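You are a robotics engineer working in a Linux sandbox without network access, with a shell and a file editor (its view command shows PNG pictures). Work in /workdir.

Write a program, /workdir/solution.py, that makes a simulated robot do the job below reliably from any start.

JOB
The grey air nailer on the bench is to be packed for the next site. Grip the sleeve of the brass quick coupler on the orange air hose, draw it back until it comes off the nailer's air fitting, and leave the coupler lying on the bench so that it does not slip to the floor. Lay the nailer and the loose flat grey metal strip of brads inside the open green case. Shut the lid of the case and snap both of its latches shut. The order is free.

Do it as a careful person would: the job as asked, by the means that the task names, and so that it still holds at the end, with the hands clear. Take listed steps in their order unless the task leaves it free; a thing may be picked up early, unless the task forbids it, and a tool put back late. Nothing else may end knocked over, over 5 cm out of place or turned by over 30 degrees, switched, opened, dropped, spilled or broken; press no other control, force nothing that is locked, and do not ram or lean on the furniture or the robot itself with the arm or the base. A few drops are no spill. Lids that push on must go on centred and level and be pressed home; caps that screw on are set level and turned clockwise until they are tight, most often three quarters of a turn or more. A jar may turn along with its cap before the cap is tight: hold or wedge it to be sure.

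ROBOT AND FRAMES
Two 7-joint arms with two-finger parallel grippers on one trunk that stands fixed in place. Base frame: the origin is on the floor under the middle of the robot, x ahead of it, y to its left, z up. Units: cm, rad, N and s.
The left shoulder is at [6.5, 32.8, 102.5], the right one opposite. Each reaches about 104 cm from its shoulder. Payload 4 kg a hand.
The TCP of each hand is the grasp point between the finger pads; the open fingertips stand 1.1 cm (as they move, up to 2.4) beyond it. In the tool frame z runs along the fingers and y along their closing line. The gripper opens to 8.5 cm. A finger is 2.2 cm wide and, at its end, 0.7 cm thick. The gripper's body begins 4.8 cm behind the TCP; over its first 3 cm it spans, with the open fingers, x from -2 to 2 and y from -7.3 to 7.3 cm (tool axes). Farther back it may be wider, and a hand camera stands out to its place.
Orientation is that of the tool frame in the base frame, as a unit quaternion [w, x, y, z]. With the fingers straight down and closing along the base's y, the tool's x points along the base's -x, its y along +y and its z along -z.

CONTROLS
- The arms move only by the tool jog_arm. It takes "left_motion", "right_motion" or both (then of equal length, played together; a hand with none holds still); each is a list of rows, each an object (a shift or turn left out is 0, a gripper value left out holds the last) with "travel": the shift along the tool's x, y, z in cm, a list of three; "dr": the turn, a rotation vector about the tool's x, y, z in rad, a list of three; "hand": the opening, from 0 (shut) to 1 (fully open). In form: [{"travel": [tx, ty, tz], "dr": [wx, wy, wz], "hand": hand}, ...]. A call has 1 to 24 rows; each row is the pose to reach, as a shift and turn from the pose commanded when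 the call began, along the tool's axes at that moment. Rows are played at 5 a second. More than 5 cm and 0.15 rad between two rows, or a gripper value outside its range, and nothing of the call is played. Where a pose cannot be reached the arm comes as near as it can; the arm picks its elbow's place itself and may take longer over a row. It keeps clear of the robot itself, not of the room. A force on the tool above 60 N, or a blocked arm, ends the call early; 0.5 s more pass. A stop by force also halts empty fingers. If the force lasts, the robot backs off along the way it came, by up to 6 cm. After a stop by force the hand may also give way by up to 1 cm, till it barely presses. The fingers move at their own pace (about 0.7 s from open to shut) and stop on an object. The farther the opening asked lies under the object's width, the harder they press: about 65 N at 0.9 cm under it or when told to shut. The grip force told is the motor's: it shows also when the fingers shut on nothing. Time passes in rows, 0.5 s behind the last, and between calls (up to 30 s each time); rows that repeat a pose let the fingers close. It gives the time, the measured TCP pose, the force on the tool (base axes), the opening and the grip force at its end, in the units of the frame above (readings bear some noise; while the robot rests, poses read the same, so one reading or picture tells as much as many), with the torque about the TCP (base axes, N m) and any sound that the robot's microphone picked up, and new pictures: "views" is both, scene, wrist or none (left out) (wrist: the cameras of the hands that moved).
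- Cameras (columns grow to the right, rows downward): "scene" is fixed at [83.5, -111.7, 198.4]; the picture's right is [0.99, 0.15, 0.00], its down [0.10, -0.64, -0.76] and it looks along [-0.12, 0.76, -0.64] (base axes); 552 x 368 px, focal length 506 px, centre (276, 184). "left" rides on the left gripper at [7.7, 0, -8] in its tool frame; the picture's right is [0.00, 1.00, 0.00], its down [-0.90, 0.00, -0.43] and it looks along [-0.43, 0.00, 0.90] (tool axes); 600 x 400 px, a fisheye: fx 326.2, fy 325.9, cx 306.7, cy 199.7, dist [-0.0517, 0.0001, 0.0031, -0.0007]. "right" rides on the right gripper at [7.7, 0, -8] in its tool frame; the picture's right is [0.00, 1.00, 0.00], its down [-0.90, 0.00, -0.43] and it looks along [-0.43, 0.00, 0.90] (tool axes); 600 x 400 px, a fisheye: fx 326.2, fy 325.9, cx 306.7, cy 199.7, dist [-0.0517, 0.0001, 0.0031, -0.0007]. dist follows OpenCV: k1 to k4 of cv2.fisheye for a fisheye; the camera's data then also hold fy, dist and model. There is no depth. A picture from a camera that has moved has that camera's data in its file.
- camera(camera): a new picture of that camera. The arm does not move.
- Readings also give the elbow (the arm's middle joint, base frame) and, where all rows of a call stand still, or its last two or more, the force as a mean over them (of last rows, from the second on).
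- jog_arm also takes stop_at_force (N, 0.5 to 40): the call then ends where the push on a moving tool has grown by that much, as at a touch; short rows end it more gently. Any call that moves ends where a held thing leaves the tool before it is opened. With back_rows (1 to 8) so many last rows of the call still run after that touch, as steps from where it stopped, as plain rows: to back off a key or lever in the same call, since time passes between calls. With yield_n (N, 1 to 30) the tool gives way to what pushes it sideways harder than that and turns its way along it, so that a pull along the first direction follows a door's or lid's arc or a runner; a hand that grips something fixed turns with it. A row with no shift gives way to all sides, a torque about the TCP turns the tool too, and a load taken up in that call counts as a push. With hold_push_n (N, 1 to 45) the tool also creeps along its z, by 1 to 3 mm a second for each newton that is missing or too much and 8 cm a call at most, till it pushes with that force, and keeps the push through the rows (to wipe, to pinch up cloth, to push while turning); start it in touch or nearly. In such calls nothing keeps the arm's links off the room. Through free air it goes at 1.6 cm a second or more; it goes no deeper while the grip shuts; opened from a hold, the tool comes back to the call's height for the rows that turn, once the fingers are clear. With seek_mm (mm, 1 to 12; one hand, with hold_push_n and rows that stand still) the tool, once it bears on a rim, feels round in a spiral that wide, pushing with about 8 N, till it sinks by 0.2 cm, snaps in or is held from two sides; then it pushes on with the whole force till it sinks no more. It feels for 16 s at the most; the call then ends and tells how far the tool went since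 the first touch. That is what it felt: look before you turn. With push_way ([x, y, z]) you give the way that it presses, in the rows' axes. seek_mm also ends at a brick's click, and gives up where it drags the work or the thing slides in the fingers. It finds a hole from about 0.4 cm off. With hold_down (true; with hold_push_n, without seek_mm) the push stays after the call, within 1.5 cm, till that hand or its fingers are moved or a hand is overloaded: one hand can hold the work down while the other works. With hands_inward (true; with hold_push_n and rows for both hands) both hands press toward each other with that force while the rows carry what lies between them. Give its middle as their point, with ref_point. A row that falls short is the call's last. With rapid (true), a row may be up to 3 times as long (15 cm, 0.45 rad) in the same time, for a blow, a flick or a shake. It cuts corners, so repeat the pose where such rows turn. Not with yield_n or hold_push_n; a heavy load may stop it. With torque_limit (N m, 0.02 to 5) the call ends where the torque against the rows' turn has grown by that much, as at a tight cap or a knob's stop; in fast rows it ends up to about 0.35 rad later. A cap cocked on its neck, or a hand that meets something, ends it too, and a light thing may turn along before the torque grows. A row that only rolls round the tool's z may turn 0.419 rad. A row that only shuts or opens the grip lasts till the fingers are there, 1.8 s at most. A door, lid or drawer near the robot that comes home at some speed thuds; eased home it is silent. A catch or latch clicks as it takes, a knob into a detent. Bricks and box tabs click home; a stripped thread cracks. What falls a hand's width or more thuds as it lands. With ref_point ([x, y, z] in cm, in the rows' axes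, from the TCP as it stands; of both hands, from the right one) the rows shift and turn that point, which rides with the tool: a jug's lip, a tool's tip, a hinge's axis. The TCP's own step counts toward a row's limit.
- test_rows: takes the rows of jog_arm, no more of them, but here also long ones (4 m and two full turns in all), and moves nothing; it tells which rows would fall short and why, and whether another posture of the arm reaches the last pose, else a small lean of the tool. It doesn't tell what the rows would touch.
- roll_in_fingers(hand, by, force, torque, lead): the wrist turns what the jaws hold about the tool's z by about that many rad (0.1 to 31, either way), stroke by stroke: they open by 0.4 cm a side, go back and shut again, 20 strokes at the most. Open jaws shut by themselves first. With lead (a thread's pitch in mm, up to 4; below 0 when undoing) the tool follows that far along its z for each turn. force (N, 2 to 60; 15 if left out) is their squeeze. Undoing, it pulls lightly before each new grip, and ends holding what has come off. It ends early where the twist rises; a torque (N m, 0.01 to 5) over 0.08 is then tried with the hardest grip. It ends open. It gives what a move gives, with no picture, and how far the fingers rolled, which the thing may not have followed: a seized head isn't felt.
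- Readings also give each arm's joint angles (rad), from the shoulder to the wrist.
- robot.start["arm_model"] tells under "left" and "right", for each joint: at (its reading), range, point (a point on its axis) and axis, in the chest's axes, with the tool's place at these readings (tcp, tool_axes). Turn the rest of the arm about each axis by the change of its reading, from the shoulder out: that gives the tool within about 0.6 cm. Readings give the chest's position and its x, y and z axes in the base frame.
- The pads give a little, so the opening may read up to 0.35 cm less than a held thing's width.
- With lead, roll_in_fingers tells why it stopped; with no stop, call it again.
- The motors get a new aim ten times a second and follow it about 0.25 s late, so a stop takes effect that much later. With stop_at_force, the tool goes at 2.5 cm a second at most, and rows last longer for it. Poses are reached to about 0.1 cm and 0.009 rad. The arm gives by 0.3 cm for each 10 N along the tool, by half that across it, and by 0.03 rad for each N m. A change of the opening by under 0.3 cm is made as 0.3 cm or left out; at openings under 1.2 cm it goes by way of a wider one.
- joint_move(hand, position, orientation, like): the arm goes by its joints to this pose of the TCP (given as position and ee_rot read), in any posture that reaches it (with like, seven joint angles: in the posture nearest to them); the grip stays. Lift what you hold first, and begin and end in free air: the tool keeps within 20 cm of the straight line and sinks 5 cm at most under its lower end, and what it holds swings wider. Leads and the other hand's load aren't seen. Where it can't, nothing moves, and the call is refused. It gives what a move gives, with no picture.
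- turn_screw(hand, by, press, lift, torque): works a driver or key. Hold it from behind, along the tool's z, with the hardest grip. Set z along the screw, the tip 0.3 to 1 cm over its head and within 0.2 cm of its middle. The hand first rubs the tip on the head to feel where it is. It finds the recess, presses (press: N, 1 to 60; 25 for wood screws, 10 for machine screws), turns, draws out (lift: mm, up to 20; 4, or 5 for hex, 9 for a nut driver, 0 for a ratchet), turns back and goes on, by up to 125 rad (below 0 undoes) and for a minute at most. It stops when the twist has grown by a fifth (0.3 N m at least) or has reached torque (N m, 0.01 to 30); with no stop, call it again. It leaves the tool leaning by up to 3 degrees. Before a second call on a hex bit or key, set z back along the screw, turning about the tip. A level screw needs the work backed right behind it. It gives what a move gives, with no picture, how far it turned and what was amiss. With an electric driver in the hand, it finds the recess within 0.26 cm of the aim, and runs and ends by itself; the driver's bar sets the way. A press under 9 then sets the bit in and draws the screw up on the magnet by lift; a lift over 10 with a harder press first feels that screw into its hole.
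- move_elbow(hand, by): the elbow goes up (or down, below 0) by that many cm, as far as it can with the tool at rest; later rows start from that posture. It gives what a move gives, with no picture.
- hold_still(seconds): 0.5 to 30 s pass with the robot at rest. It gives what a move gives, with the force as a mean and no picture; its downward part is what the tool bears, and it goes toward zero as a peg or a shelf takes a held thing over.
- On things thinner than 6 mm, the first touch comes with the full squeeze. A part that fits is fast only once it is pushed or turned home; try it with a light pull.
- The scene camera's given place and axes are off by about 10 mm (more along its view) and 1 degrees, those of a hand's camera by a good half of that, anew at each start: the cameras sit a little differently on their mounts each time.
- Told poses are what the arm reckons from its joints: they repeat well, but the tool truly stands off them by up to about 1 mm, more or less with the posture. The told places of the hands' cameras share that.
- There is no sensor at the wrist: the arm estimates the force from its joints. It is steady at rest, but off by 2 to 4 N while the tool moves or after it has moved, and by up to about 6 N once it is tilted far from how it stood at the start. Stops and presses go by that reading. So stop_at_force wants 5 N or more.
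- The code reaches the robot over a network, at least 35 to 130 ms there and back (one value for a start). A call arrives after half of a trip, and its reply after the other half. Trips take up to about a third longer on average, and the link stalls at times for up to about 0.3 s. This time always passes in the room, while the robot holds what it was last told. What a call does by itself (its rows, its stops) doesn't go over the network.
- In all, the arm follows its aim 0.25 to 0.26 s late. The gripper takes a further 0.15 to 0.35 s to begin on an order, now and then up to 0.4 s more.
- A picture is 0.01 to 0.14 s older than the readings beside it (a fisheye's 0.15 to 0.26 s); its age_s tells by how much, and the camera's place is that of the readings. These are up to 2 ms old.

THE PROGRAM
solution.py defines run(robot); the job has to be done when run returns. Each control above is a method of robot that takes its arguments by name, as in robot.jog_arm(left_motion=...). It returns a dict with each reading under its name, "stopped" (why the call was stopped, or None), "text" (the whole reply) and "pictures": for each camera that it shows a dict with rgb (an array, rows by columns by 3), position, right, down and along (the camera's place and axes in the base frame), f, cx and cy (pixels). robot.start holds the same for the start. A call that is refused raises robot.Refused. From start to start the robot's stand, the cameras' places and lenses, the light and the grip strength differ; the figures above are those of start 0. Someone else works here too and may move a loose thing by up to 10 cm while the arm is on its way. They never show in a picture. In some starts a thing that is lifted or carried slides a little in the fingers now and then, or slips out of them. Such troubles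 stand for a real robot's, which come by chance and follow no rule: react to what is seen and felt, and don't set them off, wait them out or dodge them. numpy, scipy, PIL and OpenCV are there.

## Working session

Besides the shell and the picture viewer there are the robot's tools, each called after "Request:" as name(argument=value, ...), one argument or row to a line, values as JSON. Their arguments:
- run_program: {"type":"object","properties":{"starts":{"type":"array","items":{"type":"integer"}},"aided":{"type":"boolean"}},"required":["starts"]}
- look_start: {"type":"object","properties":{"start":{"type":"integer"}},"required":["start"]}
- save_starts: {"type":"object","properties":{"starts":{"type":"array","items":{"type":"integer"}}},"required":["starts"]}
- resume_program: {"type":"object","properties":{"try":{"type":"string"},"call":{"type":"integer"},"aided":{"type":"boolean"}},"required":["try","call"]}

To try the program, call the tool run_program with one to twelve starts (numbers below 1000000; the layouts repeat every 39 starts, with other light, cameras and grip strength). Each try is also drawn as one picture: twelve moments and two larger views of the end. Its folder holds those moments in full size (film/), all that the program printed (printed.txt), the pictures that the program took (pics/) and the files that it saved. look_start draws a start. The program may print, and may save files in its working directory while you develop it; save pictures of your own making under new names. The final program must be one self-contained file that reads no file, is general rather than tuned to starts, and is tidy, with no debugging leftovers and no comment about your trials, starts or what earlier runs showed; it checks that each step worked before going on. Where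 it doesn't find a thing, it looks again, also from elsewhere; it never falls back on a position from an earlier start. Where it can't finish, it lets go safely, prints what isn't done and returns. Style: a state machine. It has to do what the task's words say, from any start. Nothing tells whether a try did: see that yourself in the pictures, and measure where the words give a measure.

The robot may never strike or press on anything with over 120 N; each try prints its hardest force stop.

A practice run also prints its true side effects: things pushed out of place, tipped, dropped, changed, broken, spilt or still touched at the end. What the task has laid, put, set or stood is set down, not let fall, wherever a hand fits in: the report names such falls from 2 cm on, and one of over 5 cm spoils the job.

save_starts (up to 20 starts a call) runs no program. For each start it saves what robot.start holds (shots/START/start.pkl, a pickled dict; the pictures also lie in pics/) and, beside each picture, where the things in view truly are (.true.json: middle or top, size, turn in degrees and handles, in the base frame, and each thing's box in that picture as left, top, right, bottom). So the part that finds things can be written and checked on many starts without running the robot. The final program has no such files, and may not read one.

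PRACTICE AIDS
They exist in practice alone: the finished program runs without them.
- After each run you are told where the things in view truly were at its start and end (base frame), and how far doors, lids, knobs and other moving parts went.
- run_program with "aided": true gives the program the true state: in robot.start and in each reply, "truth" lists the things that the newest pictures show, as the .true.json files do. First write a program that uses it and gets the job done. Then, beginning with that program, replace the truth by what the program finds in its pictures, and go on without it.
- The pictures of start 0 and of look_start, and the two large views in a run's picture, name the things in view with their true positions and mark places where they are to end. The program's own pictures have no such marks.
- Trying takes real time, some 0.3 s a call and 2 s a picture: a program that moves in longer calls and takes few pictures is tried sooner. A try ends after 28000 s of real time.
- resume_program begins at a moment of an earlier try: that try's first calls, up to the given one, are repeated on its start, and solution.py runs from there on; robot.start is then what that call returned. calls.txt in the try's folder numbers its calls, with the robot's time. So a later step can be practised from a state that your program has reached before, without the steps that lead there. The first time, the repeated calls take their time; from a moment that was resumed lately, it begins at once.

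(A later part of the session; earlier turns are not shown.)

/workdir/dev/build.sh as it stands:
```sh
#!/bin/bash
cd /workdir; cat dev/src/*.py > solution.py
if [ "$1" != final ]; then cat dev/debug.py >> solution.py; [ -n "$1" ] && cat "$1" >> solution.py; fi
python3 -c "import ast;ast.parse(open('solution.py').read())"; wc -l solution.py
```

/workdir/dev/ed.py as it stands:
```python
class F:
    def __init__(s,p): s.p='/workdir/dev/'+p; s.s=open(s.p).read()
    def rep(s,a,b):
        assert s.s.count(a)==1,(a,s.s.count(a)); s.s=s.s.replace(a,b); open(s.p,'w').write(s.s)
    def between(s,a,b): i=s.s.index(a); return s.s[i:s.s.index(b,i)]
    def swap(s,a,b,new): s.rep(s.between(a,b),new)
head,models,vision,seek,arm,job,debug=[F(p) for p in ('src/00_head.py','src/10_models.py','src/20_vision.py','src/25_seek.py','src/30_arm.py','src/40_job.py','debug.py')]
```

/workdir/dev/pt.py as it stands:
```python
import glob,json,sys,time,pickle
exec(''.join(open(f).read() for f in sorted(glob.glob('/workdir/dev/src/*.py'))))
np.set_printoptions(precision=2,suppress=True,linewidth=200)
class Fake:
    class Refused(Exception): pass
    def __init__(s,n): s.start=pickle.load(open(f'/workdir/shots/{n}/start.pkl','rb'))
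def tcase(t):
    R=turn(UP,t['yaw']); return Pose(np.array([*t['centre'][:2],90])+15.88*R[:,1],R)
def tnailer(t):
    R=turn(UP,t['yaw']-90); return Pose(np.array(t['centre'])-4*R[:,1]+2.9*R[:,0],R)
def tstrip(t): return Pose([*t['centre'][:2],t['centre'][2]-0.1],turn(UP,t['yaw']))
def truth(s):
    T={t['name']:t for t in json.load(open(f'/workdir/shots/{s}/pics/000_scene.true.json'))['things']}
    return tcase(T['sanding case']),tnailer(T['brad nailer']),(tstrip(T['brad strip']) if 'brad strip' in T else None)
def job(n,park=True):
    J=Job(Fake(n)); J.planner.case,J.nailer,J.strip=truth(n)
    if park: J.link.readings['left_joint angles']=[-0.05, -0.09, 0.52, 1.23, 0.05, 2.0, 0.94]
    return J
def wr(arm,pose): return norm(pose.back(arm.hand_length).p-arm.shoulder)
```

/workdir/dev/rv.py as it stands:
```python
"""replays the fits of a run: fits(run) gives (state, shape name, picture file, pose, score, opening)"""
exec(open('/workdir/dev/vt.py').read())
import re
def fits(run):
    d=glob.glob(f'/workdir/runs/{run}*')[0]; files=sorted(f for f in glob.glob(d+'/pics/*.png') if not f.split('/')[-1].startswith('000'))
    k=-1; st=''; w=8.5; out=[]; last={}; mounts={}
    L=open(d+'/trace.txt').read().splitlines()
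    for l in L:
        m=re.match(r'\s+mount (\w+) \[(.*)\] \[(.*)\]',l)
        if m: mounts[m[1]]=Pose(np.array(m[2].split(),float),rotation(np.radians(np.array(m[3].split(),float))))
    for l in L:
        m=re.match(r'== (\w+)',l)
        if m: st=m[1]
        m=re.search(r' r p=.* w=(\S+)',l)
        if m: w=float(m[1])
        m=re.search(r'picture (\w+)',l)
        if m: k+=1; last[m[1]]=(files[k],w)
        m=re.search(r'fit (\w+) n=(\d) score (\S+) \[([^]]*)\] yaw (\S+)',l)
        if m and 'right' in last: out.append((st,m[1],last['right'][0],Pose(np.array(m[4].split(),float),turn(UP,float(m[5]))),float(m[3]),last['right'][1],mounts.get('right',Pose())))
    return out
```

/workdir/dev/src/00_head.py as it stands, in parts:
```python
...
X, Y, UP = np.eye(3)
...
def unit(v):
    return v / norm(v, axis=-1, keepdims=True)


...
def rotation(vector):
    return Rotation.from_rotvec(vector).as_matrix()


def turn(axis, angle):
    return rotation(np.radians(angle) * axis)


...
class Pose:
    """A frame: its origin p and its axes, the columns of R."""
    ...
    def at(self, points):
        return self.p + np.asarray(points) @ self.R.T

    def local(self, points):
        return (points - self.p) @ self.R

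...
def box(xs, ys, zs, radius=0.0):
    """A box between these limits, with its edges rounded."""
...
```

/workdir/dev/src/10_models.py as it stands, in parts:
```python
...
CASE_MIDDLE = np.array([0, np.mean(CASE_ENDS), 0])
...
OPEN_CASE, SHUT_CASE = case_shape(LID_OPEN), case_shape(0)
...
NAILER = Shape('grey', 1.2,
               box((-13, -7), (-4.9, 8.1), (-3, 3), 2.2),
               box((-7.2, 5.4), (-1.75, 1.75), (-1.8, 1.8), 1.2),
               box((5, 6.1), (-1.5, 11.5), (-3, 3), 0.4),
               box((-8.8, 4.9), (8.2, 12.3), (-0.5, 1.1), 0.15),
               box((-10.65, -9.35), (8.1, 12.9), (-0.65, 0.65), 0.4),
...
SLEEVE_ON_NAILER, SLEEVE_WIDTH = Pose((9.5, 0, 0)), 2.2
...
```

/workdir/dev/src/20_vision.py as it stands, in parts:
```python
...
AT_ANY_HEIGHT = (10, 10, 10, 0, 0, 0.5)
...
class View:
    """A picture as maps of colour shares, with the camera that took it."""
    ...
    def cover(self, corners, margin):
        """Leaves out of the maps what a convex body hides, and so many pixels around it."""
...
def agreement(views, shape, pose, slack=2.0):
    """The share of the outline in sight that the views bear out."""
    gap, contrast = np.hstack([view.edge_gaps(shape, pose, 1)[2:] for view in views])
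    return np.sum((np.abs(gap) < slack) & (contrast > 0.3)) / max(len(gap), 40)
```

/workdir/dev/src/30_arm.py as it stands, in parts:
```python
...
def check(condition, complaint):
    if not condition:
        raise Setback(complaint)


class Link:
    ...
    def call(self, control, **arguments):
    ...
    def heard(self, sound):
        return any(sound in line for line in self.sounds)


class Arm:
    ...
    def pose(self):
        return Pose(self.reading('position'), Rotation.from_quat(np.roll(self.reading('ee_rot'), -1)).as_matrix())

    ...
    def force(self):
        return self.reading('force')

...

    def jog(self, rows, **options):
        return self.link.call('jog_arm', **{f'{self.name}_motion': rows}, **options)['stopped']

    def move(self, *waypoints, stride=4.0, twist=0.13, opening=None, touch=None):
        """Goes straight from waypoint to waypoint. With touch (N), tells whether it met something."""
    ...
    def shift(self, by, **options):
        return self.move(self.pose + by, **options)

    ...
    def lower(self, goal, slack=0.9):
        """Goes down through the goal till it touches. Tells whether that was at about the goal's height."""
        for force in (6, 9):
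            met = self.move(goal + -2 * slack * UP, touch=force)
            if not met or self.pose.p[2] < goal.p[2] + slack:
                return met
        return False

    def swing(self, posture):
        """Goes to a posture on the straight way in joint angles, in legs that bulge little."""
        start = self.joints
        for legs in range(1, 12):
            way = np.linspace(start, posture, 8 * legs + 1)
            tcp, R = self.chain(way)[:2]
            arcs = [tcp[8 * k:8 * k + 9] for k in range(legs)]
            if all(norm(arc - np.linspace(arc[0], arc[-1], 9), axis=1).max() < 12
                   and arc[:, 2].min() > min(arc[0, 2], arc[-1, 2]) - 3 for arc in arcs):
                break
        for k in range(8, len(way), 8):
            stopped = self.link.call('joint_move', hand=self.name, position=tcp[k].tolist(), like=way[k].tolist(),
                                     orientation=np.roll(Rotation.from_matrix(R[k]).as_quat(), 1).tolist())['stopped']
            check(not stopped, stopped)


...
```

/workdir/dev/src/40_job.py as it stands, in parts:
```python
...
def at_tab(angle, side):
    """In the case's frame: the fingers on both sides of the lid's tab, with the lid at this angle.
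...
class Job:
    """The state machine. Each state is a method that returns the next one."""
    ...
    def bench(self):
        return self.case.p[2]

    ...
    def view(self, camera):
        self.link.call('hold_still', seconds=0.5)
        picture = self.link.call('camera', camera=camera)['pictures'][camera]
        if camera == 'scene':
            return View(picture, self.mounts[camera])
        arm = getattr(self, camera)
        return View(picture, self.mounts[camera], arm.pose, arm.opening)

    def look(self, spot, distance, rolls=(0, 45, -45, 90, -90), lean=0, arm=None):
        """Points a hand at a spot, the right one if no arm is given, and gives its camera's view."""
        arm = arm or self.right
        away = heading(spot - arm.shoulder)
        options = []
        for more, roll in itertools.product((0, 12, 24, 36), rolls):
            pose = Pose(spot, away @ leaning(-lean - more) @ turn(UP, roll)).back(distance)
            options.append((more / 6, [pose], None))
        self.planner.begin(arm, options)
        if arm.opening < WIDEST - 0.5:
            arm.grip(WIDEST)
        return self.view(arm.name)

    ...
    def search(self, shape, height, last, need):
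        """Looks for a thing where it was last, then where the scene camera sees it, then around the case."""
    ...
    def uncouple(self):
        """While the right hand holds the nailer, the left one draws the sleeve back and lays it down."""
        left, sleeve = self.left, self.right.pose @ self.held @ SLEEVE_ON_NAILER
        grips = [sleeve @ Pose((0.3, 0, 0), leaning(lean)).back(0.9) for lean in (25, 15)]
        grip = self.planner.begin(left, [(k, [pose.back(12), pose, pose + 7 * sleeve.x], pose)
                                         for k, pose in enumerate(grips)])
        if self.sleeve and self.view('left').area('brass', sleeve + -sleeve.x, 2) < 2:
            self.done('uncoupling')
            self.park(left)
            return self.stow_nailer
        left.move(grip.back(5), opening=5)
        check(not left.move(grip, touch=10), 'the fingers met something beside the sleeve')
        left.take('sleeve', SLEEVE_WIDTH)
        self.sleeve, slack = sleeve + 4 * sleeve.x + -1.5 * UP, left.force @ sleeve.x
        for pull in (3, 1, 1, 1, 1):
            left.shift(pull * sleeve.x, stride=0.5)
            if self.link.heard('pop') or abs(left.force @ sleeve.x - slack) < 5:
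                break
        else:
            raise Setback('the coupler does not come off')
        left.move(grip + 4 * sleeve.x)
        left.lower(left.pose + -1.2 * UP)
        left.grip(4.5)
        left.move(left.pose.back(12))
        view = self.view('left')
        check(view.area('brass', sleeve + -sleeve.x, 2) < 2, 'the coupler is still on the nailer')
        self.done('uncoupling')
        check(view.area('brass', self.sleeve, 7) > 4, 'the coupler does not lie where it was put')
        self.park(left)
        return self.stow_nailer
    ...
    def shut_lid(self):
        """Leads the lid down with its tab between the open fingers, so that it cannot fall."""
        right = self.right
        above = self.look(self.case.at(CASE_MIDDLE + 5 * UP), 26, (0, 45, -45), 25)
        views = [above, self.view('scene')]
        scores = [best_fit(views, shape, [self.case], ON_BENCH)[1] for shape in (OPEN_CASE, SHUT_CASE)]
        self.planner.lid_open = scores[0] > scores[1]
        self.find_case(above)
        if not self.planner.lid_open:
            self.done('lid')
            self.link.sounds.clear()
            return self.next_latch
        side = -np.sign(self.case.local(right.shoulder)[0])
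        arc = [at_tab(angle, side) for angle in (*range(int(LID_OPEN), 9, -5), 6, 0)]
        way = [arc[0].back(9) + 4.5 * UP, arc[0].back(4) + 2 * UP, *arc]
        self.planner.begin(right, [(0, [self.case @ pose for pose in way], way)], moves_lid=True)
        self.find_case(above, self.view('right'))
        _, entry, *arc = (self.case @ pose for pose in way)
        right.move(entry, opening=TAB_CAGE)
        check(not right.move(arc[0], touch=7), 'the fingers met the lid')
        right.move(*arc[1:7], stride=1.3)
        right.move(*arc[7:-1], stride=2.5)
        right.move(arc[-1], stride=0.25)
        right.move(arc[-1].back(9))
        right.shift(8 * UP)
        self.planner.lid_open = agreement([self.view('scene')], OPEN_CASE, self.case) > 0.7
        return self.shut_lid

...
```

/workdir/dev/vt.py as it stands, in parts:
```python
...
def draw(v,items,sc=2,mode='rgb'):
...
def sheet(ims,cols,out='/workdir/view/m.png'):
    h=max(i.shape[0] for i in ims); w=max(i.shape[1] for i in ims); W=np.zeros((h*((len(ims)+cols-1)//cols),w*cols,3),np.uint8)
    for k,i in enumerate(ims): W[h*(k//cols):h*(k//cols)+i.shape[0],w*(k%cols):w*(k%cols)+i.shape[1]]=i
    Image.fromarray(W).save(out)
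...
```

```bash
cd /workdir; cat > dev/x4.py <<'EOF'
def show(J,tag):
    L,R=J.left,J.right
    print(tag,'L',L.pose.p,L.force,round(norm(L.force[:2])),'R',R.pose.p,R.force,round(norm(R.force[:2])),J.link.sounds,J.link.readings.get('stopped'))
def run(robot):
    J=Job(robot); L,R=J.left,J.right
    x=unit(np.array([-1,1,0.]))
    R.jog([{}]*10,hold_push_n=30,hold_down=True); show(J,'press'); print(J.link.readings['text'].split('\n')[-3:])
    L.shift(3*x,stride=0.5); show(J,'pull')
    for k in range(6):
        L.shift(0.5*x); show(J,'tug')
        if J.link.sounds: break
    R.shift(0*UP); show(J,'rel')
    R.shift(2.5*UP); show(J,'lift')
EOF
dev/build.sh dev/x4.py
```

```text
1271 solution.py
```

Request:
resume_program(
  try="026_start12",
  call=103,
)

```text
start 12: the program ran to its end; ended at 194 s after 7 calls; force stops 0; side effects: nailer is still touched; air coupler is still touched; picture: runs/032_start12/film.png
truly, at the start (base frame, cm): air hose coupler middle [44.6, 25.4, 93.0], turned -135.0 degrees; brad nailer middle [50.5, 13.9, 93.0], turned -135.0 degrees; sanding case middle [77.3, -14.4, 94.2], turned -27.0 degrees; brad strip middle [32.5, 15.6, 90.1], turned 135.0 degrees; sanding case lid middle [85.8, 2.4, 111.7], turned to 100.0 degrees (shut 0.0, open 100.0); sanding case latch middle [61.3, -21.9, 95.7], turned to 70.0 degrees (shut 0.0, open 70.0); sanding case latch middle [80.6, -31.7, 95.7], turned to 70.0 degrees (shut 0.0, open 70.0); nailer magazine cover middle [44.9, 10.5, 93.8], slid to 0.0 (shut 0.0, open 12.5); driver bit middle [67.9, 37.0, 121.5], turned 46.0 degrees; nailer trigger middle [52.7, 12.7, 93.0], slid to -0.0 (shut 0.0, open 0.7); driver bit middle [69.9, 36.2, 121.5], turned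 34.0 degrees; driver bit middle [71.6, 34.6, 121.5], turned 43.0 degrees; driver bit middle [73.4, 32.9, 121.5], turned 40.0 degrees; driver bit middle [74.5, 30.6, 121.5], turned 42.0 degrees; nailer safety nose middle [48.8, 2.1, 93.0], slid to -0.0 (shut 0.0, open 0.7); driver bit middle [77.0, 29.5, 121.5], turned 64.0 degrees
truly, at the end (base frame, cm): air hose coupler middle [41.4, 28.5, 93.0], turned -134.0 degrees; brad nailer middle [50.2, 14.1, 93.0], turned -135.0 degrees; sanding case middle [77.3, -14.4, 94.2], turned -27.0 degrees; brad strip middle [72.8, -11.2, 90.5], turned -117.0 degrees; sanding case lid middle [85.8, 2.4, 111.7], turned to 100.0 degrees (shut 0.0, open 100.0); sanding case latch middle [61.3, -21.9, 95.7], turned to 70.0 degrees (shut 0.0, open 70.0); sanding case latch middle [80.6, -31.7, 95.7], turned to 70.0 degrees (shut 0.0, open 70.0); nailer trigger middle [52.5, 13.0, 93.0], slid to -0.0 (shut 0.0, open 0.7); nailer magazine cover middle [44.7, 10.7, 93.8], slid to 0.0 (shut 0.0, open 12.5); nailer safety nose middle [48.6, 2.4, 93.0], slid to -0.0 (shut 0.0, open 0.7); driver bit middle [67.9, 37.0, 121.5], turned 46.0 degrees; driver bit middle [69.9, 36.2, 121.5], turned 34.0 degrees; driver bit middle [74.5, 30.6, 121.5], turned 42.0 degrees; driver bit middle [71.6, 34.6, 121.5], turned 43.0 degrees; driver bit middle [73.4, 32.9, 121.5], turned 40.0 degrees; driver bit middle [77.0, 29.5, 121.5], turned 64.0 degrees
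truly, parts that move: sanding case lid turns from 0 (shut) to 100 (open) degrees: 100 at the start, 100 to 100 on the way, 100 at the end; sanding case latch turns from 0 (shut) to 70 (open) degrees: 70 at the start, 70 to 70 on the way, 70 at the end; sanding case latch turns from 0 (shut) to 70 (open) degrees: 70 at the start, 70 to 70 on the way, 70 at the end; nailer magazine cover slides from 0 (shut) to 125 (open) mm: 0 at the start, 0 to 0 on the way, 0 at the end; nailer trigger slides from 0 (shut) to 7 (open) mm: -0 at the start, -0 to -0 on the way, -0 at the end; nailer safety nose slides from 0 (shut) to 7 (open) mm: -0 at the start, -0 to -0 on the way, -0 at the end
press L [43.87 25.89 93.52] [ 2.9  1.  -1. ] 3 R [52.81 17.19 92.38] [-7.9 -4.3 29.3] 9 [] None
["right joints allow a turn about the tool's z of: [1.571, -4.887]", 'chest position: [-0.06, -0.02, 102.49]', 'chest axes: [[1.0, 0.0, 0.0006], [0.0, 1.0, 0.0003], [-0.0006, -0.0003, 1.0]]']
pull L [42.71 27.03 93.52] [ 22.4 -21.7  -5. ] 31 R [51.73 18.37 92.29] [-15.5  12.9  27.9] 20 [] None
tug L [42.42 27.34 93.52] [ 22.6 -22.3  -5.6] 32 R [51.51 18.67 92.28] [-16.5  16.3  29.4] 23 [] None
tug L [42.19 27.59 93.52] [ 24.4 -26.3  -8. ] 36 R [51.28 18.88 92.31] [-18.9  18.6  27.2] 27 [] None
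tug L [40.64 29.09 93.56] [ 2.6 -1.3 -4.2] 3 R [52.12 18.12 92.31] [-10.1   9.8  28.5] 14 ['heard: pop'] None
rel L [40.65 29.09 93.56] [ 2.3 -1.2 -4.2] 3 R [52.12 18.11 92.31] [-9.1 11.3 32. ] 15 ['heard: pop'] None
lift L [40.69 29.09 93.53] [ 2.5 -1.3 -4.1] 3 R [52.57 17.43 92.34] [-5.9  5.3  2.8] 8 ['heard: pop'] None
```

```bash
cd /workdir; python3 - <<'EOF'
exec(open('/workdir/dev/ed.py').read())
arm.rep('''    def swing(self, posture):''','''    def bear_down(self, force):
        """Pushes along the fingers with this force, and keeps it up while the other hand works."""
        stopped = self.jog([{}] * 10, hold_push_n=force, hold_down=True)
        check(not stopped, stopped)

    def swing(self, posture):''')
job.swap('''        """While the right hand holds the nailer,''','''        grips = [sleeve''','''        """While the right hand holds the nailer down, the left one draws the sleeve back and lays it on the bench."""
        left, right, hold = self.left, self.right, self.right.pose
        sleeve = hold @ self.held @ SLEEVE_ON_NAILER
''')
job.swap('''        self.sleeve, slack =''','''        left.lower(left.pose''','''        right.bear_down(32)
        self.sleeve, slack = sleeve + 4 * sleeve.x + -1.5 * UP, left.force @ sleeve.x
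        for pull in (2.5, 1, 1, 1, 1):
            left.shift(pull * sleeve.x, stride=0.5)
            free = self.link.heard('pop') or abs(left.force @ sleeve.x - slack) < 5
            if free:
                break
        right.bear_down(2)
        right.move(hold)
        left.move(grip + 4 * free * sleeve.x)
        check(free, 'the coupler does not come off')
''')
EOF
for s in 11 14 16 18 20 22; do echo $s; sed -n '/== shut_lid/,/== next_latch/p' runs/026_start$s/trace.txt | grep -E "fit OPEN|jog" | sed -n '3,10p' | sed 's/ q=.*//' | cut -c1-120 | grep -v "jog [123] "; done
```

```text
11
    fit OPEN_CASE n=1 score 0.83 [80.91 -3.65 90.18] yaw -27.0 tilt 0.0 err [0.   0.1  0.18] 0.0
    fit OPEN_CASE n=1 score 0.78 [80.87 -3.65 90.18] yaw -26.9 tilt 0.0 err [-0.04  0.1   0.18] 0.1
  [150] jog 12 t=266.1 r p=[75.01, -11.04, 125.55] F=[-0.8, -2.6, 2.7] w=5.02 g=0.4
  [151] jog 13 t=269.5 r p=[67.82, -28.35, 103.24] F=[-0.3, -1.6, -1.2] w=5.02 g=0.5
  [152] jog 11 t=273.1 r p=[67.61, -28.85, 100.85] F=[-0.2, -0.8, -1.2] w=5.02 g=0.1
14
    fit OPEN_CASE n=1 score 0.90 [81.13 -3.55 89.75] yaw -26.9 tilt 0.0 err [ 0.22  0.2  -0.25] 0.1
    fit OPEN_CASE n=1 score 0.83 [81.12 -3.56 89.75] yaw -26.8 tilt 0.0 err [ 0.21  0.19 -0.25] 0.2
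  [150] jog 12 t=260.1 r p=[75.26, -10.91, 125.0] F=[-2.2, 0.8, -1.6] w=4.99 g=0.0
  [151] jog 13 t=263.4 r p=[67.97, -28.36, 103.14] F=[0.5, 2.1, -2.3] w=4.99 g=0.2
  [152] jog 12 t=266.5 r p=[67.95, -28.75, 100.2] F=[-0.7, 3.0, -1.1] w=4.99 g=0.1
16
    fit OPEN_CASE n=1 score 0.94 [81.13 -3.76 89.99] yaw -27.1 tilt 0.0 err [ 0.22 -0.01 -0.01] -0.1
    fit OPEN_CASE n=1 score 0.84 [81.11 -3.79 89.99] yaw -27.1 tilt 0.0 err [ 0.2  -0.04 -0.01] -0.1
  [149] jog 12 t=251.8 r p=[75.29, -11.29, 125.39] F=[-3.2, 5.7, -1.1] w=5.0 g=0.5
  [150] jog 13 t=255.0 r p=[67.8, -28.55, 103.27] F=[-3.0, -0.2, -2.2] w=5.0 g=0.6
  [151] jog 12 t=258.0 r p=[67.83, -28.81, 100.44] F=[0.1, 3.3, 0.1] w=5.0 g=0.2
18
    fit OPEN_CASE n=1 score 0.88 [81.03 -3.68 89.75] yaw -26.8 tilt 0.0 err [ 0.12  0.07 -0.25] 0.2
    fit OPEN_CASE n=1 score 0.80 [81.04 -3.74 89.75] yaw -27.0 tilt 0.0 err [ 0.13  0.01 -0.25] 0.0
  [147] jog 12 t=251.4 r p=[75.22, -11.19, 125.11] F=[0.7, -0.7, 0.8] w=5.0 g=0.1
  [148] jog 13 t=254.7 r p=[67.87, -28.51, 102.93] F=[0.7, 1.9, 1.3] w=5.0 g=0.3
  [149] jog 11 t=257.5 r p=[67.79, -28.81, 100.23] F=[1.4, 2.5, 0.5] w=5.0 g=0.1
20
    fit OPEN_CASE n=1 score 0.94 [81.26 -3.51 89.52] yaw -27.0 tilt 0.0 err [ 0.35  0.24 -0.48] 0.0
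    fit OPEN_CASE n=1 score 0.86 [81.25 -3.53 89.52] yaw -27.0 tilt 0.0 err [ 0.34  0.22 -0.48] -0.0
  [147] jog 12 t=262.7 r p=[75.44, -10.86, 124.85] F=[-0.2, 3.8, -0.4] w=5.01 g=0.1
  [148] jog 13 t=266.0 r p=[67.95, -28.44, 102.83] F=[-0.3, 0.3, -1.2] w=5.01 g=0.9
  [149] jog 12 t=269.0 r p=[68.03, -28.48, 99.97] F=[0.0, 1.9, -1.2] w=5.01 g=0.0
22
    fit OPEN_CASE n=1 score 0.96 [81.17 -3.71 89.73] yaw -27.0 tilt 0.0 err [ 0.27  0.04 -0.27] 0.0
    fit OPEN_CASE n=1 score 0.88 [81.18 -3.73 89.73] yaw -27.0 tilt 0.0 err [ 0.27  0.02 -0.27] -0.0
  [150] jog 12 t=260.8 r p=[75.38, -11.1, 125.02] F=[1.8, -2.0, 0.0] w=5.0 g=0.0
  [151] jog 13 t=264.2 r p=[67.9, -28.57, 102.99] F=[0.9, -1.7, -2.3] w=5.0 g=0.4
  [152] jog 12 t=267.2 r p=[68.01, -28.79, 100.23] F=[-1.1, -1.3, -0.1] w=5.0 g=0.0
```

```bash
cd /workdir; cat > dev/x4.py <<'EOF'
def run(robot):
    J=Job(robot); R=J.right
    case=Pose((81.12,-3.56,89.75),turn(UP,-26.8))
    side = -np.sign(case.local(R.shoulder)[0])
    for a in (5,4,3,2.5,2,1.5,1,0.5,0):
        R.move(case@at_tab(a,side),stride=0.25)
        r=J.link.call('camera',camera='right')
        lid=[t for t in r['truth'] if t['name']=='sanding case lid']
        print(a,R.pose.p,R.force,[(t['centre'],t.get('now')) for t in lid],J.link.sounds)
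EOF
dev/build.sh dev/x4.py
```

```text
1276 solution.py
```

Request:
resume_program(
  try="026_start14",
  call=151,
  aided=true,
)

```text
start 14: the program ran to its end; ended at 273 s after 18 calls; force stops 0; side effects: none; picture: runs/033_start14/film.png
truly, at the start (base frame, cm): air hose coupler middle [41.0, 21.9, 93.0], turned -135.0 degrees; brad nailer middle [46.9, 10.3, 93.0], turned -135.0 degrees; sanding case middle [73.7, -17.9, 94.2], turned -27.0 degrees; brad strip middle [29.0, 12.0, 90.1], turned 135.0 degrees; sanding case lid middle [82.3, -1.1, 111.7], turned to 100.0 degrees (shut 0.0, open 100.0); sanding case latch middle [57.8, -25.5, 95.7], turned to 70.0 degrees (shut 0.0, open 70.0); sanding case latch middle [77.0, -35.3, 95.7], turned to 70.0 degrees (shut 0.0, open 70.0); driver bit middle [64.4, 33.5, 121.5], turned 46.0 degrees; driver bit middle [66.4, 32.7, 121.5], turned 34.0 degrees; driver bit middle [68.1, 31.0, 121.5], turned 43.0 degrees; nailer magazine cover middle [41.4, 7.0, 93.8], slid to 0.0 (shut 0.0, open 12.5); nailer trigger middle [49.2, 9.2, 93.0], slid to -0.0 (shut 0.0, open 0.7); driver bit middle [69.9, 29.4, 121.5], turned 40.0 degrees; driver bit middle [71.0, 27.1, 121.5], turned 42.0 degrees; driver bit middle [73.5, 25.9, 121.5], turned 64.0 degrees; nailer safety nose middle [45.3, -1.4, 93.0], slid to -0.0 (shut 0.0, open 0.7)
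truly, at the end (base frame, cm): air hose coupler middle [38.1, 24.5, 91.4], turned -135.0 degrees; brad nailer middle [69.4, -13.3, 93.4], turned -27.0 degrees; sanding case middle [73.7, -17.9, 94.2], turned -27.0 degrees; brad strip middle [69.1, -14.9, 90.5], turned 63.0 degrees; sanding case lid middle [74.9, -15.7, 99.2], turned to -0.0 degrees (shut 0.0, open 100.0); sanding case latch middle [57.8, -25.5, 95.7], turned to 70.0 degrees (shut 0.0, open 70.0); sanding case latch middle [77.0, -35.3, 95.7], turned to 70.0 degrees (shut 0.0, open 70.0); nailer magazine cover middle [74.3, -17.6, 94.2], slid to 0.0 (shut 0.0, open 12.5); nailer trigger middle [69.9, -10.9, 93.4], slid to -0.0 (shut 0.0, open 0.7); nailer safety nose middle [81.1, -11.4, 93.4], slid to -0.0 (shut 0.0, open 0.7); banded shelf rail middle [99.0, -52.3, 92.5], turned -43.0 degrees; driver bit middle [64.4, 33.5, 121.5], turned 46.0 degrees; battery charger middle [111.0, -29.0, 92.2], turned -45.0 degrees; driver bit middle [66.4, 32.7, 121.5], turned 34.0 degrees
truly, parts that move: sanding case lid turns from 0 (shut) to 100 (open) degrees: 100 at the start, -0 to 100 on the way, -0 at the end; sanding case latch turns from 0 (shut) to 70 (open) degrees: 70 at the start, 70 to 70 on the way, 70 at the end; sanding case latch turns from 0 (shut) to 70 (open) degrees: 70 at the start, 70 to 70 on the way, 70 at the end; nailer magazine cover slides from 0 (shut) to 125 (open) mm: 0 at the start, 0 to 0 on the way, 0 at the end; nailer trigger slides from 0 (shut) to 7 (open) mm: -0 at the start, -0 to -0 on the way, -0 at the end; nailer safety nose slides from 0 (shut) to 7 (open) mm: -0 at the start, -0 to -0 on the way, -0 at the end
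5 [ 67.98 -28.42 102.49] [ 0.8  1.5 -1.6] [([74.9, -15.7, 99.6], 1.9)] []
4 [ 67.92 -28.56 102.13] [ 0.4  2.8 -2.1] [([74.9, -15.7, 99.4], 1.0)] []
3 [ 68.03 -28.62 101.62] [-1.   1.9 -2.2] [([74.9, -15.7, 99.2], -0.0)] []
2.5 [ 67.91 -28.67 101.43] [-0.5  2.8 -1.9] [([74.9, -15.7, 99.2], -0.0)] []
2 [ 68.   -28.65 101.18] [-1.4  2.3 -2.9] [([74.9, -15.7, 99.2], -0.0)] []
1.5 [ 67.93 -28.62 100.96] [-0.5  2.3 -2.6] [([74.9, -15.7, 99.2], -0.0)] []
1 [ 67.96 -28.67 100.61] [ 0.9  1.6 -2.1] [([74.9, -15.7, 99.2], -0.0)] []
0.5 [ 67.99 -28.75 100.5 ] [-0.7  1.6 -1.7] [([74.9, -15.7, 99.2], -0.0)] []
0 [ 68.01 -28.76 100.2 ] [-0.7  1.4 -1.3] [([74.9, -15.7, 99.2], -0.0)] []
```

```bash
cd /workdir; python3 - <<'EOF'
exec(open('/workdir/dev/ed.py').read())
job.rep("right.move(arc[-1], stride=0.25)","right.move(arc[-1], stride=0.15)")
EOF
cat > dev/t7.py <<'EOF'
exec(open('/workdir/dev/rv.py').read())
run='026_start17'
T=open(f'/workdir/runs/{run}/trace.txt').read()
mm=re.search(r'mount scene \[(.*)\] \[(.*)\]',T); ms=Pose(np.array(mm[1].split(),float),rotation(np.radians(np.array(mm[2].split(),float))))
files=sorted(glob.glob(f'/workdir/runs/{run}/pics/*scene.png')); print(files, mm[0])
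case=[x for x in fits(run) if x[1]=='OPEN_CASE'][-1][3]
ims=[]
for f,sh in ((files[4],OPEN_CASE),(files[-1],SHUT_CASE)):
    v=view(f,ms); print(agreement([v],sh,case)); ims+=[draw(v,[(sh,case)],2)[100:,250:],draw(v,[(sh,case)],2,'green')[100:,250:]]
sheet(ims,2)
EOF
python3 dev/t7.py
```

```text
['/workdir/runs/026_start17/pics/000_scene.png', '/workdir/runs/026_start17/pics/002_scene.png', '/workdir/runs/026_start17/pics/087_scene.png', '/workdir/runs/026_start17/pics/102_scene.png', '/workdir/runs/026_start17/pics/138_scene.png', '/workdir/runs/026_start17/pics/144_scene.png', '/workdir/runs/026_start17/pics/146_scene.png', '/workdir/runs/026_start17/pics/160_scene.png', '/workdir/runs/026_start17/pics/162_scene.png', '/workdir/runs/026_start17/pics/168_scene.png', '/workdir/runs/026_start17/pics/178_scene.png', '/workdir/runs/026_start17/pics/185_scene.png', '/workdir/runs/026_start17/pics/187_scene.png', '/workdir/runs/026_start17/pics/193_scene.png', '/workdir/runs/026_start17/pics/205_scene.png', '/workdir/runs/026_start17/pics/222_scene.png', '/workdir/runs/026_start17/pics/234_scene.png'] mount scene [ 0.06 -0.64 -0.58] [ 1.08  0.5  -0.04]
0.3217391304347826
0.3984375
```

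View /workdir/view/m.png

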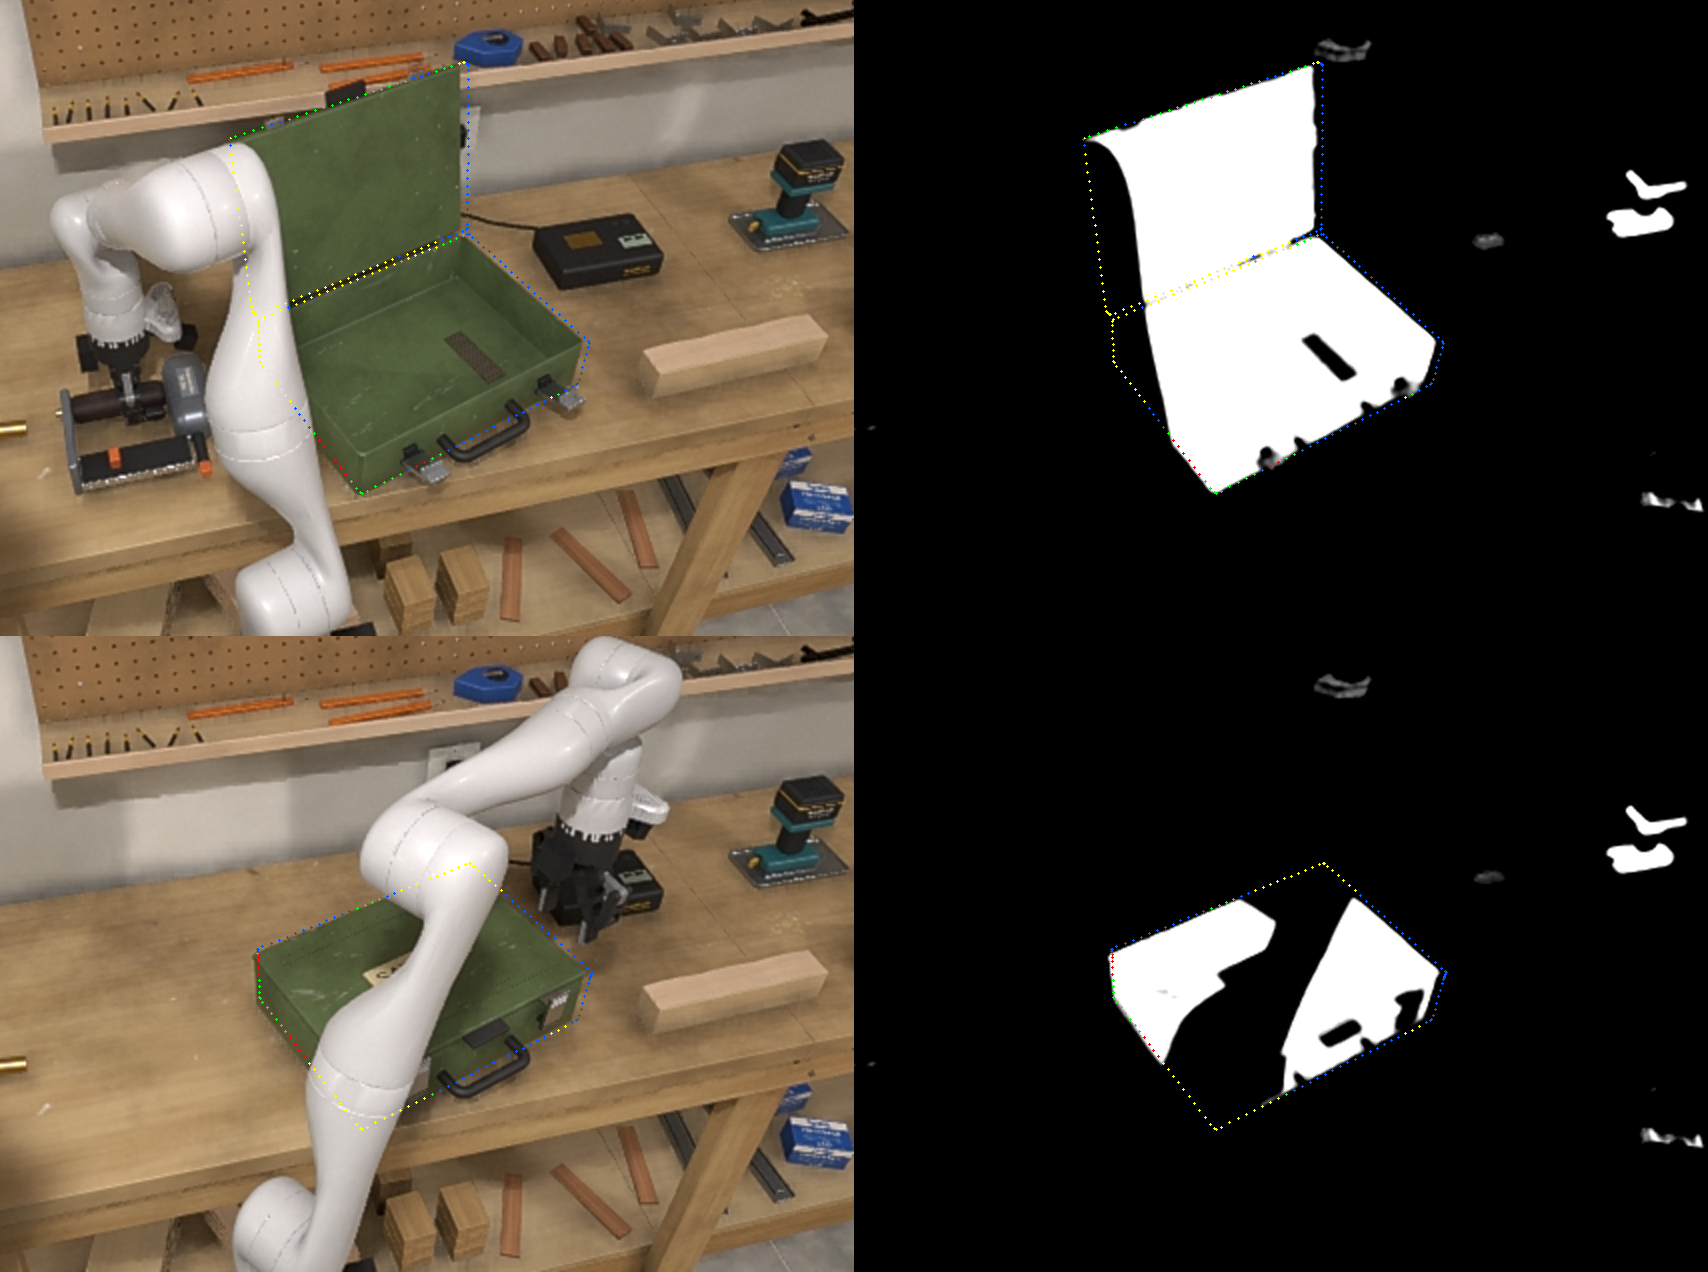

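```bash
cd /workdir; cat > dev/t7.py <<'EOF'
exec(open('/workdir/dev/rv.py').read())
run='026_start17'
T=open(f'/workdir/runs/{run}/trace.txt').read()
print('\n'.join(l for l in T[:T.index('== find_edge')].split('\n') if 'fit' in l or 'mount' in l or 'case' in l))
mm=re.search(r'mount scene \[(.*)\] \[(.*)\]',T); ms=Pose(np.array(mm[1].split(),float),rotation(np.radians(np.array(mm[2].split(),float))))
f=f'/workdir/runs/{run}/pics/002_scene.png'
case,nailer,strip=truth(1)
v=view(f,ms); print(agreement([v],OPEN_CASE,case),v.f); ims=[draw(v,[(OPEN_CASE,case),(NAILER,nailer)],2)[100:,200:]]
sheet(ims,1)
EOF
python3 dev/t7.py
```

```text
      truth sanding case [39.5, -59.8, 94.2] -72.0 0
    fit OPEN_CASE n=8 score 0.56 [ 54.9  -54.14  85.68] yaw -71.9 tilt 0.0 err [ 0.3   0.76 -4.32] 0.1
    fit NAILER n=8 score 0.84 [ 44.33 -16.38  88.68] yaw 89.5 tilt 0.0 err [-0.17  1.62 -4.32] -0.5
    fit OPEN_CASE n=8 score 0.64 [ 54.81 -55.44  89.94] yaw -72.1 tilt 0.0 err [ 0.2  -0.54 -0.06] -0.1
    fit NAILER n=8 score 0.51 [ 44.56 -18.01  92.87] yaw 90.4 tilt 0.0 err [ 0.06 -0.01 -0.13] 0.4
    fit STRIP n=8 score 1.00 [28.99 -7.22 90.13] yaw 89.9 tilt 0.0 err [-0.01 -0.22  0.13] -0.1
    mount right [-0.16  0.3   0.09] [-0.07  0.04 -0.17]
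    mount scene [ 0.06 -0.64 -0.58] [ 1.08  0.5  -0.04]
    case [ 54.65 -55.01  90.14] yaw -71.9 tilt 0.0 err [ 0.05 -0.12  0.14] 0.1 nailer [ 44.43 -18.07  93.13] yaw 90.1 tilt 0.0 err [-0.07 -0.07  0.13] 0.1
0.5130434782608696 505.5
```

View /workdir/view/m.png

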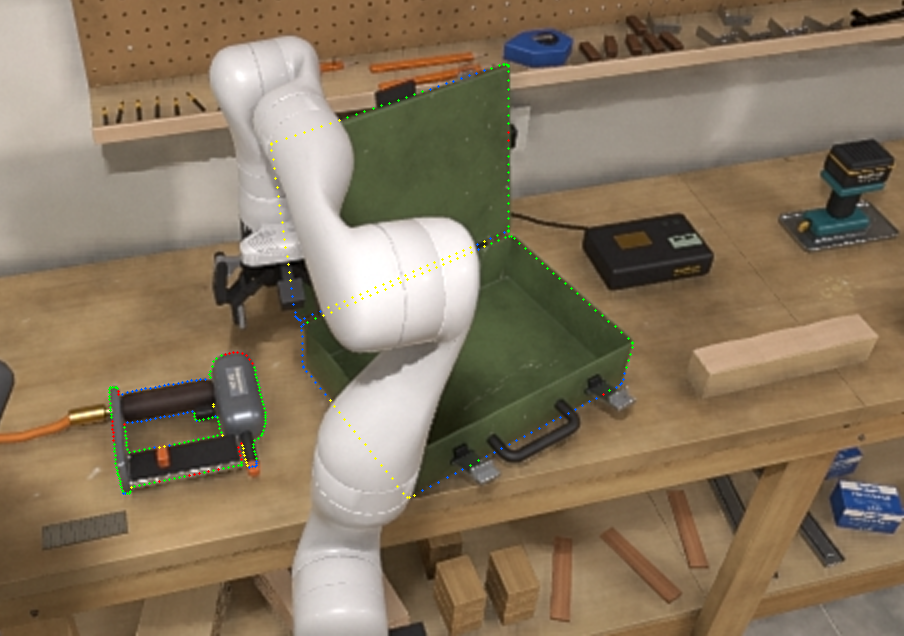

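```bash
cd /workdir; python3 - <<'EOF'
exec(open('/workdir/dev/ed.py').read())
arm.rep('''    def jog(self, rows''','''    def bodies(self):
        """Convex bodies that cover the arm as it stands, down to the gripper's links."""
        balls = np.vstack([self.shoulder, self.balls(self.joints)[0]])
        balls = balls[:, None] + np.append(6, self.RADII)[:, None, None] * box((-1, 1), (-1, 1), (-1, 1), 1)
        return [np.vstack(balls[first:last]) for first, last in ((0, 6), (5, 11), (10, 14), (13, 16), (16, 18))]

    def jog(self, rows''')
job.swap('''        if camera == 'scene':
            return View(''','''    def look(self''','''        if camera != 'scene':
            arm = getattr(self, camera)
            return View(picture, self.mounts[camera], arm.pose, arm.opening)
        view = View(picture, self.mounts[camera])
        for body in self.left.bodies() + self.right.bodies():
            view.cover(body, 2)
        return view

''')
EOF
ls shots | tr '\n' ' '; cat > dev/t11.py <<'EOF'
exec(open('/workdir/dev/vt.py').read())
_draw,_sheet=draw,sheet
exec(open('/workdir/dev/pt.py').read())
import os
ims=[]
for s in sorted(map(int,os.listdir('/workdir/shots'))):
    J=Job(Fake(s)); case,nailer,strip=truth(s); out=[]
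    for mask in (0,1):
        v=View(J.link.robot.start['pictures']['scene'])
        if mask:
            for b in J.left.bodies()+J.right.bodies(): v.cover(b,2)
        ahead = (J.left.shoulder + J.right.shoulder) / 2 + (45, 0, -12)
        c,sc=seek([v],OPEN_CASE,ahead,80,AT_ANY_HEIGHT)
        n,sn=seek([v],NAILER,c.at(CASE_MIDDLE)+3*UP,60)
        out.append(f'{sc:.2f} {c.p[2]-case.p[2]:5.1f} {norm(c.p-case.p):4.1f} {sn:.2f} {norm(n.p-nailer.p):4.1f}')
    print(s,' | '.join(out))
    if s in (0,1,2,4,7,17): ims.append(_draw(v,[(OPEN_CASE,c),(NAILER,n)],1))
_sheet(ims,3)
EOF
python3 dev/t11.py
```

```text
0 1 10 11 12 13 14 15 16 17 18 19 2 20 21 22 23 24 25 26 27 28 29 3 30 31 32 33 34 35 36 37 38 39 4 5 6 7 8 9 0 0.78  -2.1  3.5 0.98  3.2 | 0.78  -2.1  3.5 0.98  3.2
1 0.73   0.6  1.7 0.93  2.0 | 0.73   0.6  1.7 0.93  2.0
2 0.94  -1.5  2.9 0.90  3.2 | 0.94  -1.5  2.9 0.90  3.2
3 0.77  -1.1  1.4 0.83  1.1 | 0.77  -1.1  1.4 0.83  1.1
4 0.92  -0.2  0.8 0.86  1.4 | 0.92  -0.2  0.8 0.87  1.4
5 0.78  -2.3  2.5 0.86  2.3 | 0.78  -2.3  2.5 0.86  2.3
6 0.74  -1.7  2.4 0.83  2.7 | 0.74  -1.7  2.4 0.83  2.7
7 0.86  -2.1  3.4 0.91  4.2 | 0.86  -2.1  3.4 0.90  4.2
8 0.95  -2.1  2.4 0.86  2.5 | 0.95  -2.1  2.4 0.86  2.5
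9 0.91  -0.3  0.4 0.95  1.3 | 0.91  -0.3  0.4 0.95  1.3
10 0.78  -1.2  2.1 0.82  1.7 | 0.78  -1.2  2.1 0.82  1.7
11 0.77  -0.4  0.8 0.88  0.6 | 0.77  -0.4  0.8 0.88  0.6
12 0.88  -0.6  2.4 0.90  2.7 | 0.88  -0.6  2.4 0.90  2.7
13 0.77   1.3  1.7 0.82  1.9 | 0.77   1.3  1.7 0.88  1.9
14 0.87  -0.2  1.4 0.91  1.7 | 0.87  -0.2  1.4 0.91  1.7
15 0.74   0.9  1.6 0.79  1.6 | 0.74   0.9  1.6 0.85  1.7
16 0.93  -3.7  3.7 0.90  4.1 | 0.93  -3.7  3.7 0.90  4.1
17 0.57  -4.3  4.4 0.83  4.6 | 0.95  -4.3  4.4 0.84  4.6
18 0.79  -0.4  1.7 0.88  1.5 | 0.79  -0.4  1.7 0.88  1.5
19 0.90  -2.0  2.9 0.80  3.2 | 0.90  -2.0  2.9 0.82  3.2
20 0.95  -0.3  3.8 0.95  4.0 | 0.95  -0.3  3.8 0.95  4.0
21 0.77   0.1  2.8 0.81  2.1 | 0.77   0.1  2.8 0.82  2.1
22 0.95  -2.0  4.6 0.93  4.9 | 0.95  -2.0  4.6 0.93  4.9
23 0.91  -1.6  2.3 0.86  2.7 | 0.91  -1.6  2.3 0.86  2.7
24 0.79  -0.4  3.4 0.92  4.2 | 0.79  -0.4  3.4 0.92  4.2
25 0.55  -1.9  4.5 0.72  3.8 | 0.74  -1.6  3.9 0.93  3.5
26 0.84  -2.1  2.6 0.82  3.4 | 0.84  -2.1  2.6 0.82  3.4
27 0.84  -1.0  3.4 0.91  4.3 | 0.84  -1.0  3.4 0.91  4.3
28 0.99  -1.7  1.8 0.93  2.3 | 0.99  -1.7  1.8 0.93  2.3
29 0.82  -0.4  1.6 0.86  2.0 | 0.82  -0.4  1.6 0.86  2.0
30 0.94  -0.7  2.1 0.91  2.3 | 0.94  -0.7  2.1 0.91  2.3
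31 0.96   0.6  3.4 0.94  3.6 | 0.96   0.6  3.4 0.94  3.6
32 0.79  -1.0  2.1 0.90  2.7 | 0.79  -1.0  2.1 0.90  2.7
33 0.74  -0.5  1.6 0.79  2.4 | 0.74  -0.5  1.6 0.79  2.4
34 0.90  -2.3  2.8 0.87  3.7 | 0.90  -2.3  2.8 0.87  3.7
35 0.93  -0.9  2.3 0.94  2.3 | 0.93  -0.9  2.3 0.94  2.3
36 0.94  -3.0  3.7 0.82  4.7 | 0.94  -3.0  3.7 0.82  4.7
37 1.00  -2.9  4.1 0.88  4.3 | 1.00  -2.9  4.1 0.88  4.3
38 0.88  -2.1  2.2 0.92  2.4 | 0.88  -2.1  2.2 0.92  2.4
39 0.87   0.1  2.1 0.95  1.6 | 0.87   0.1  2.1 0.95  1.6
```

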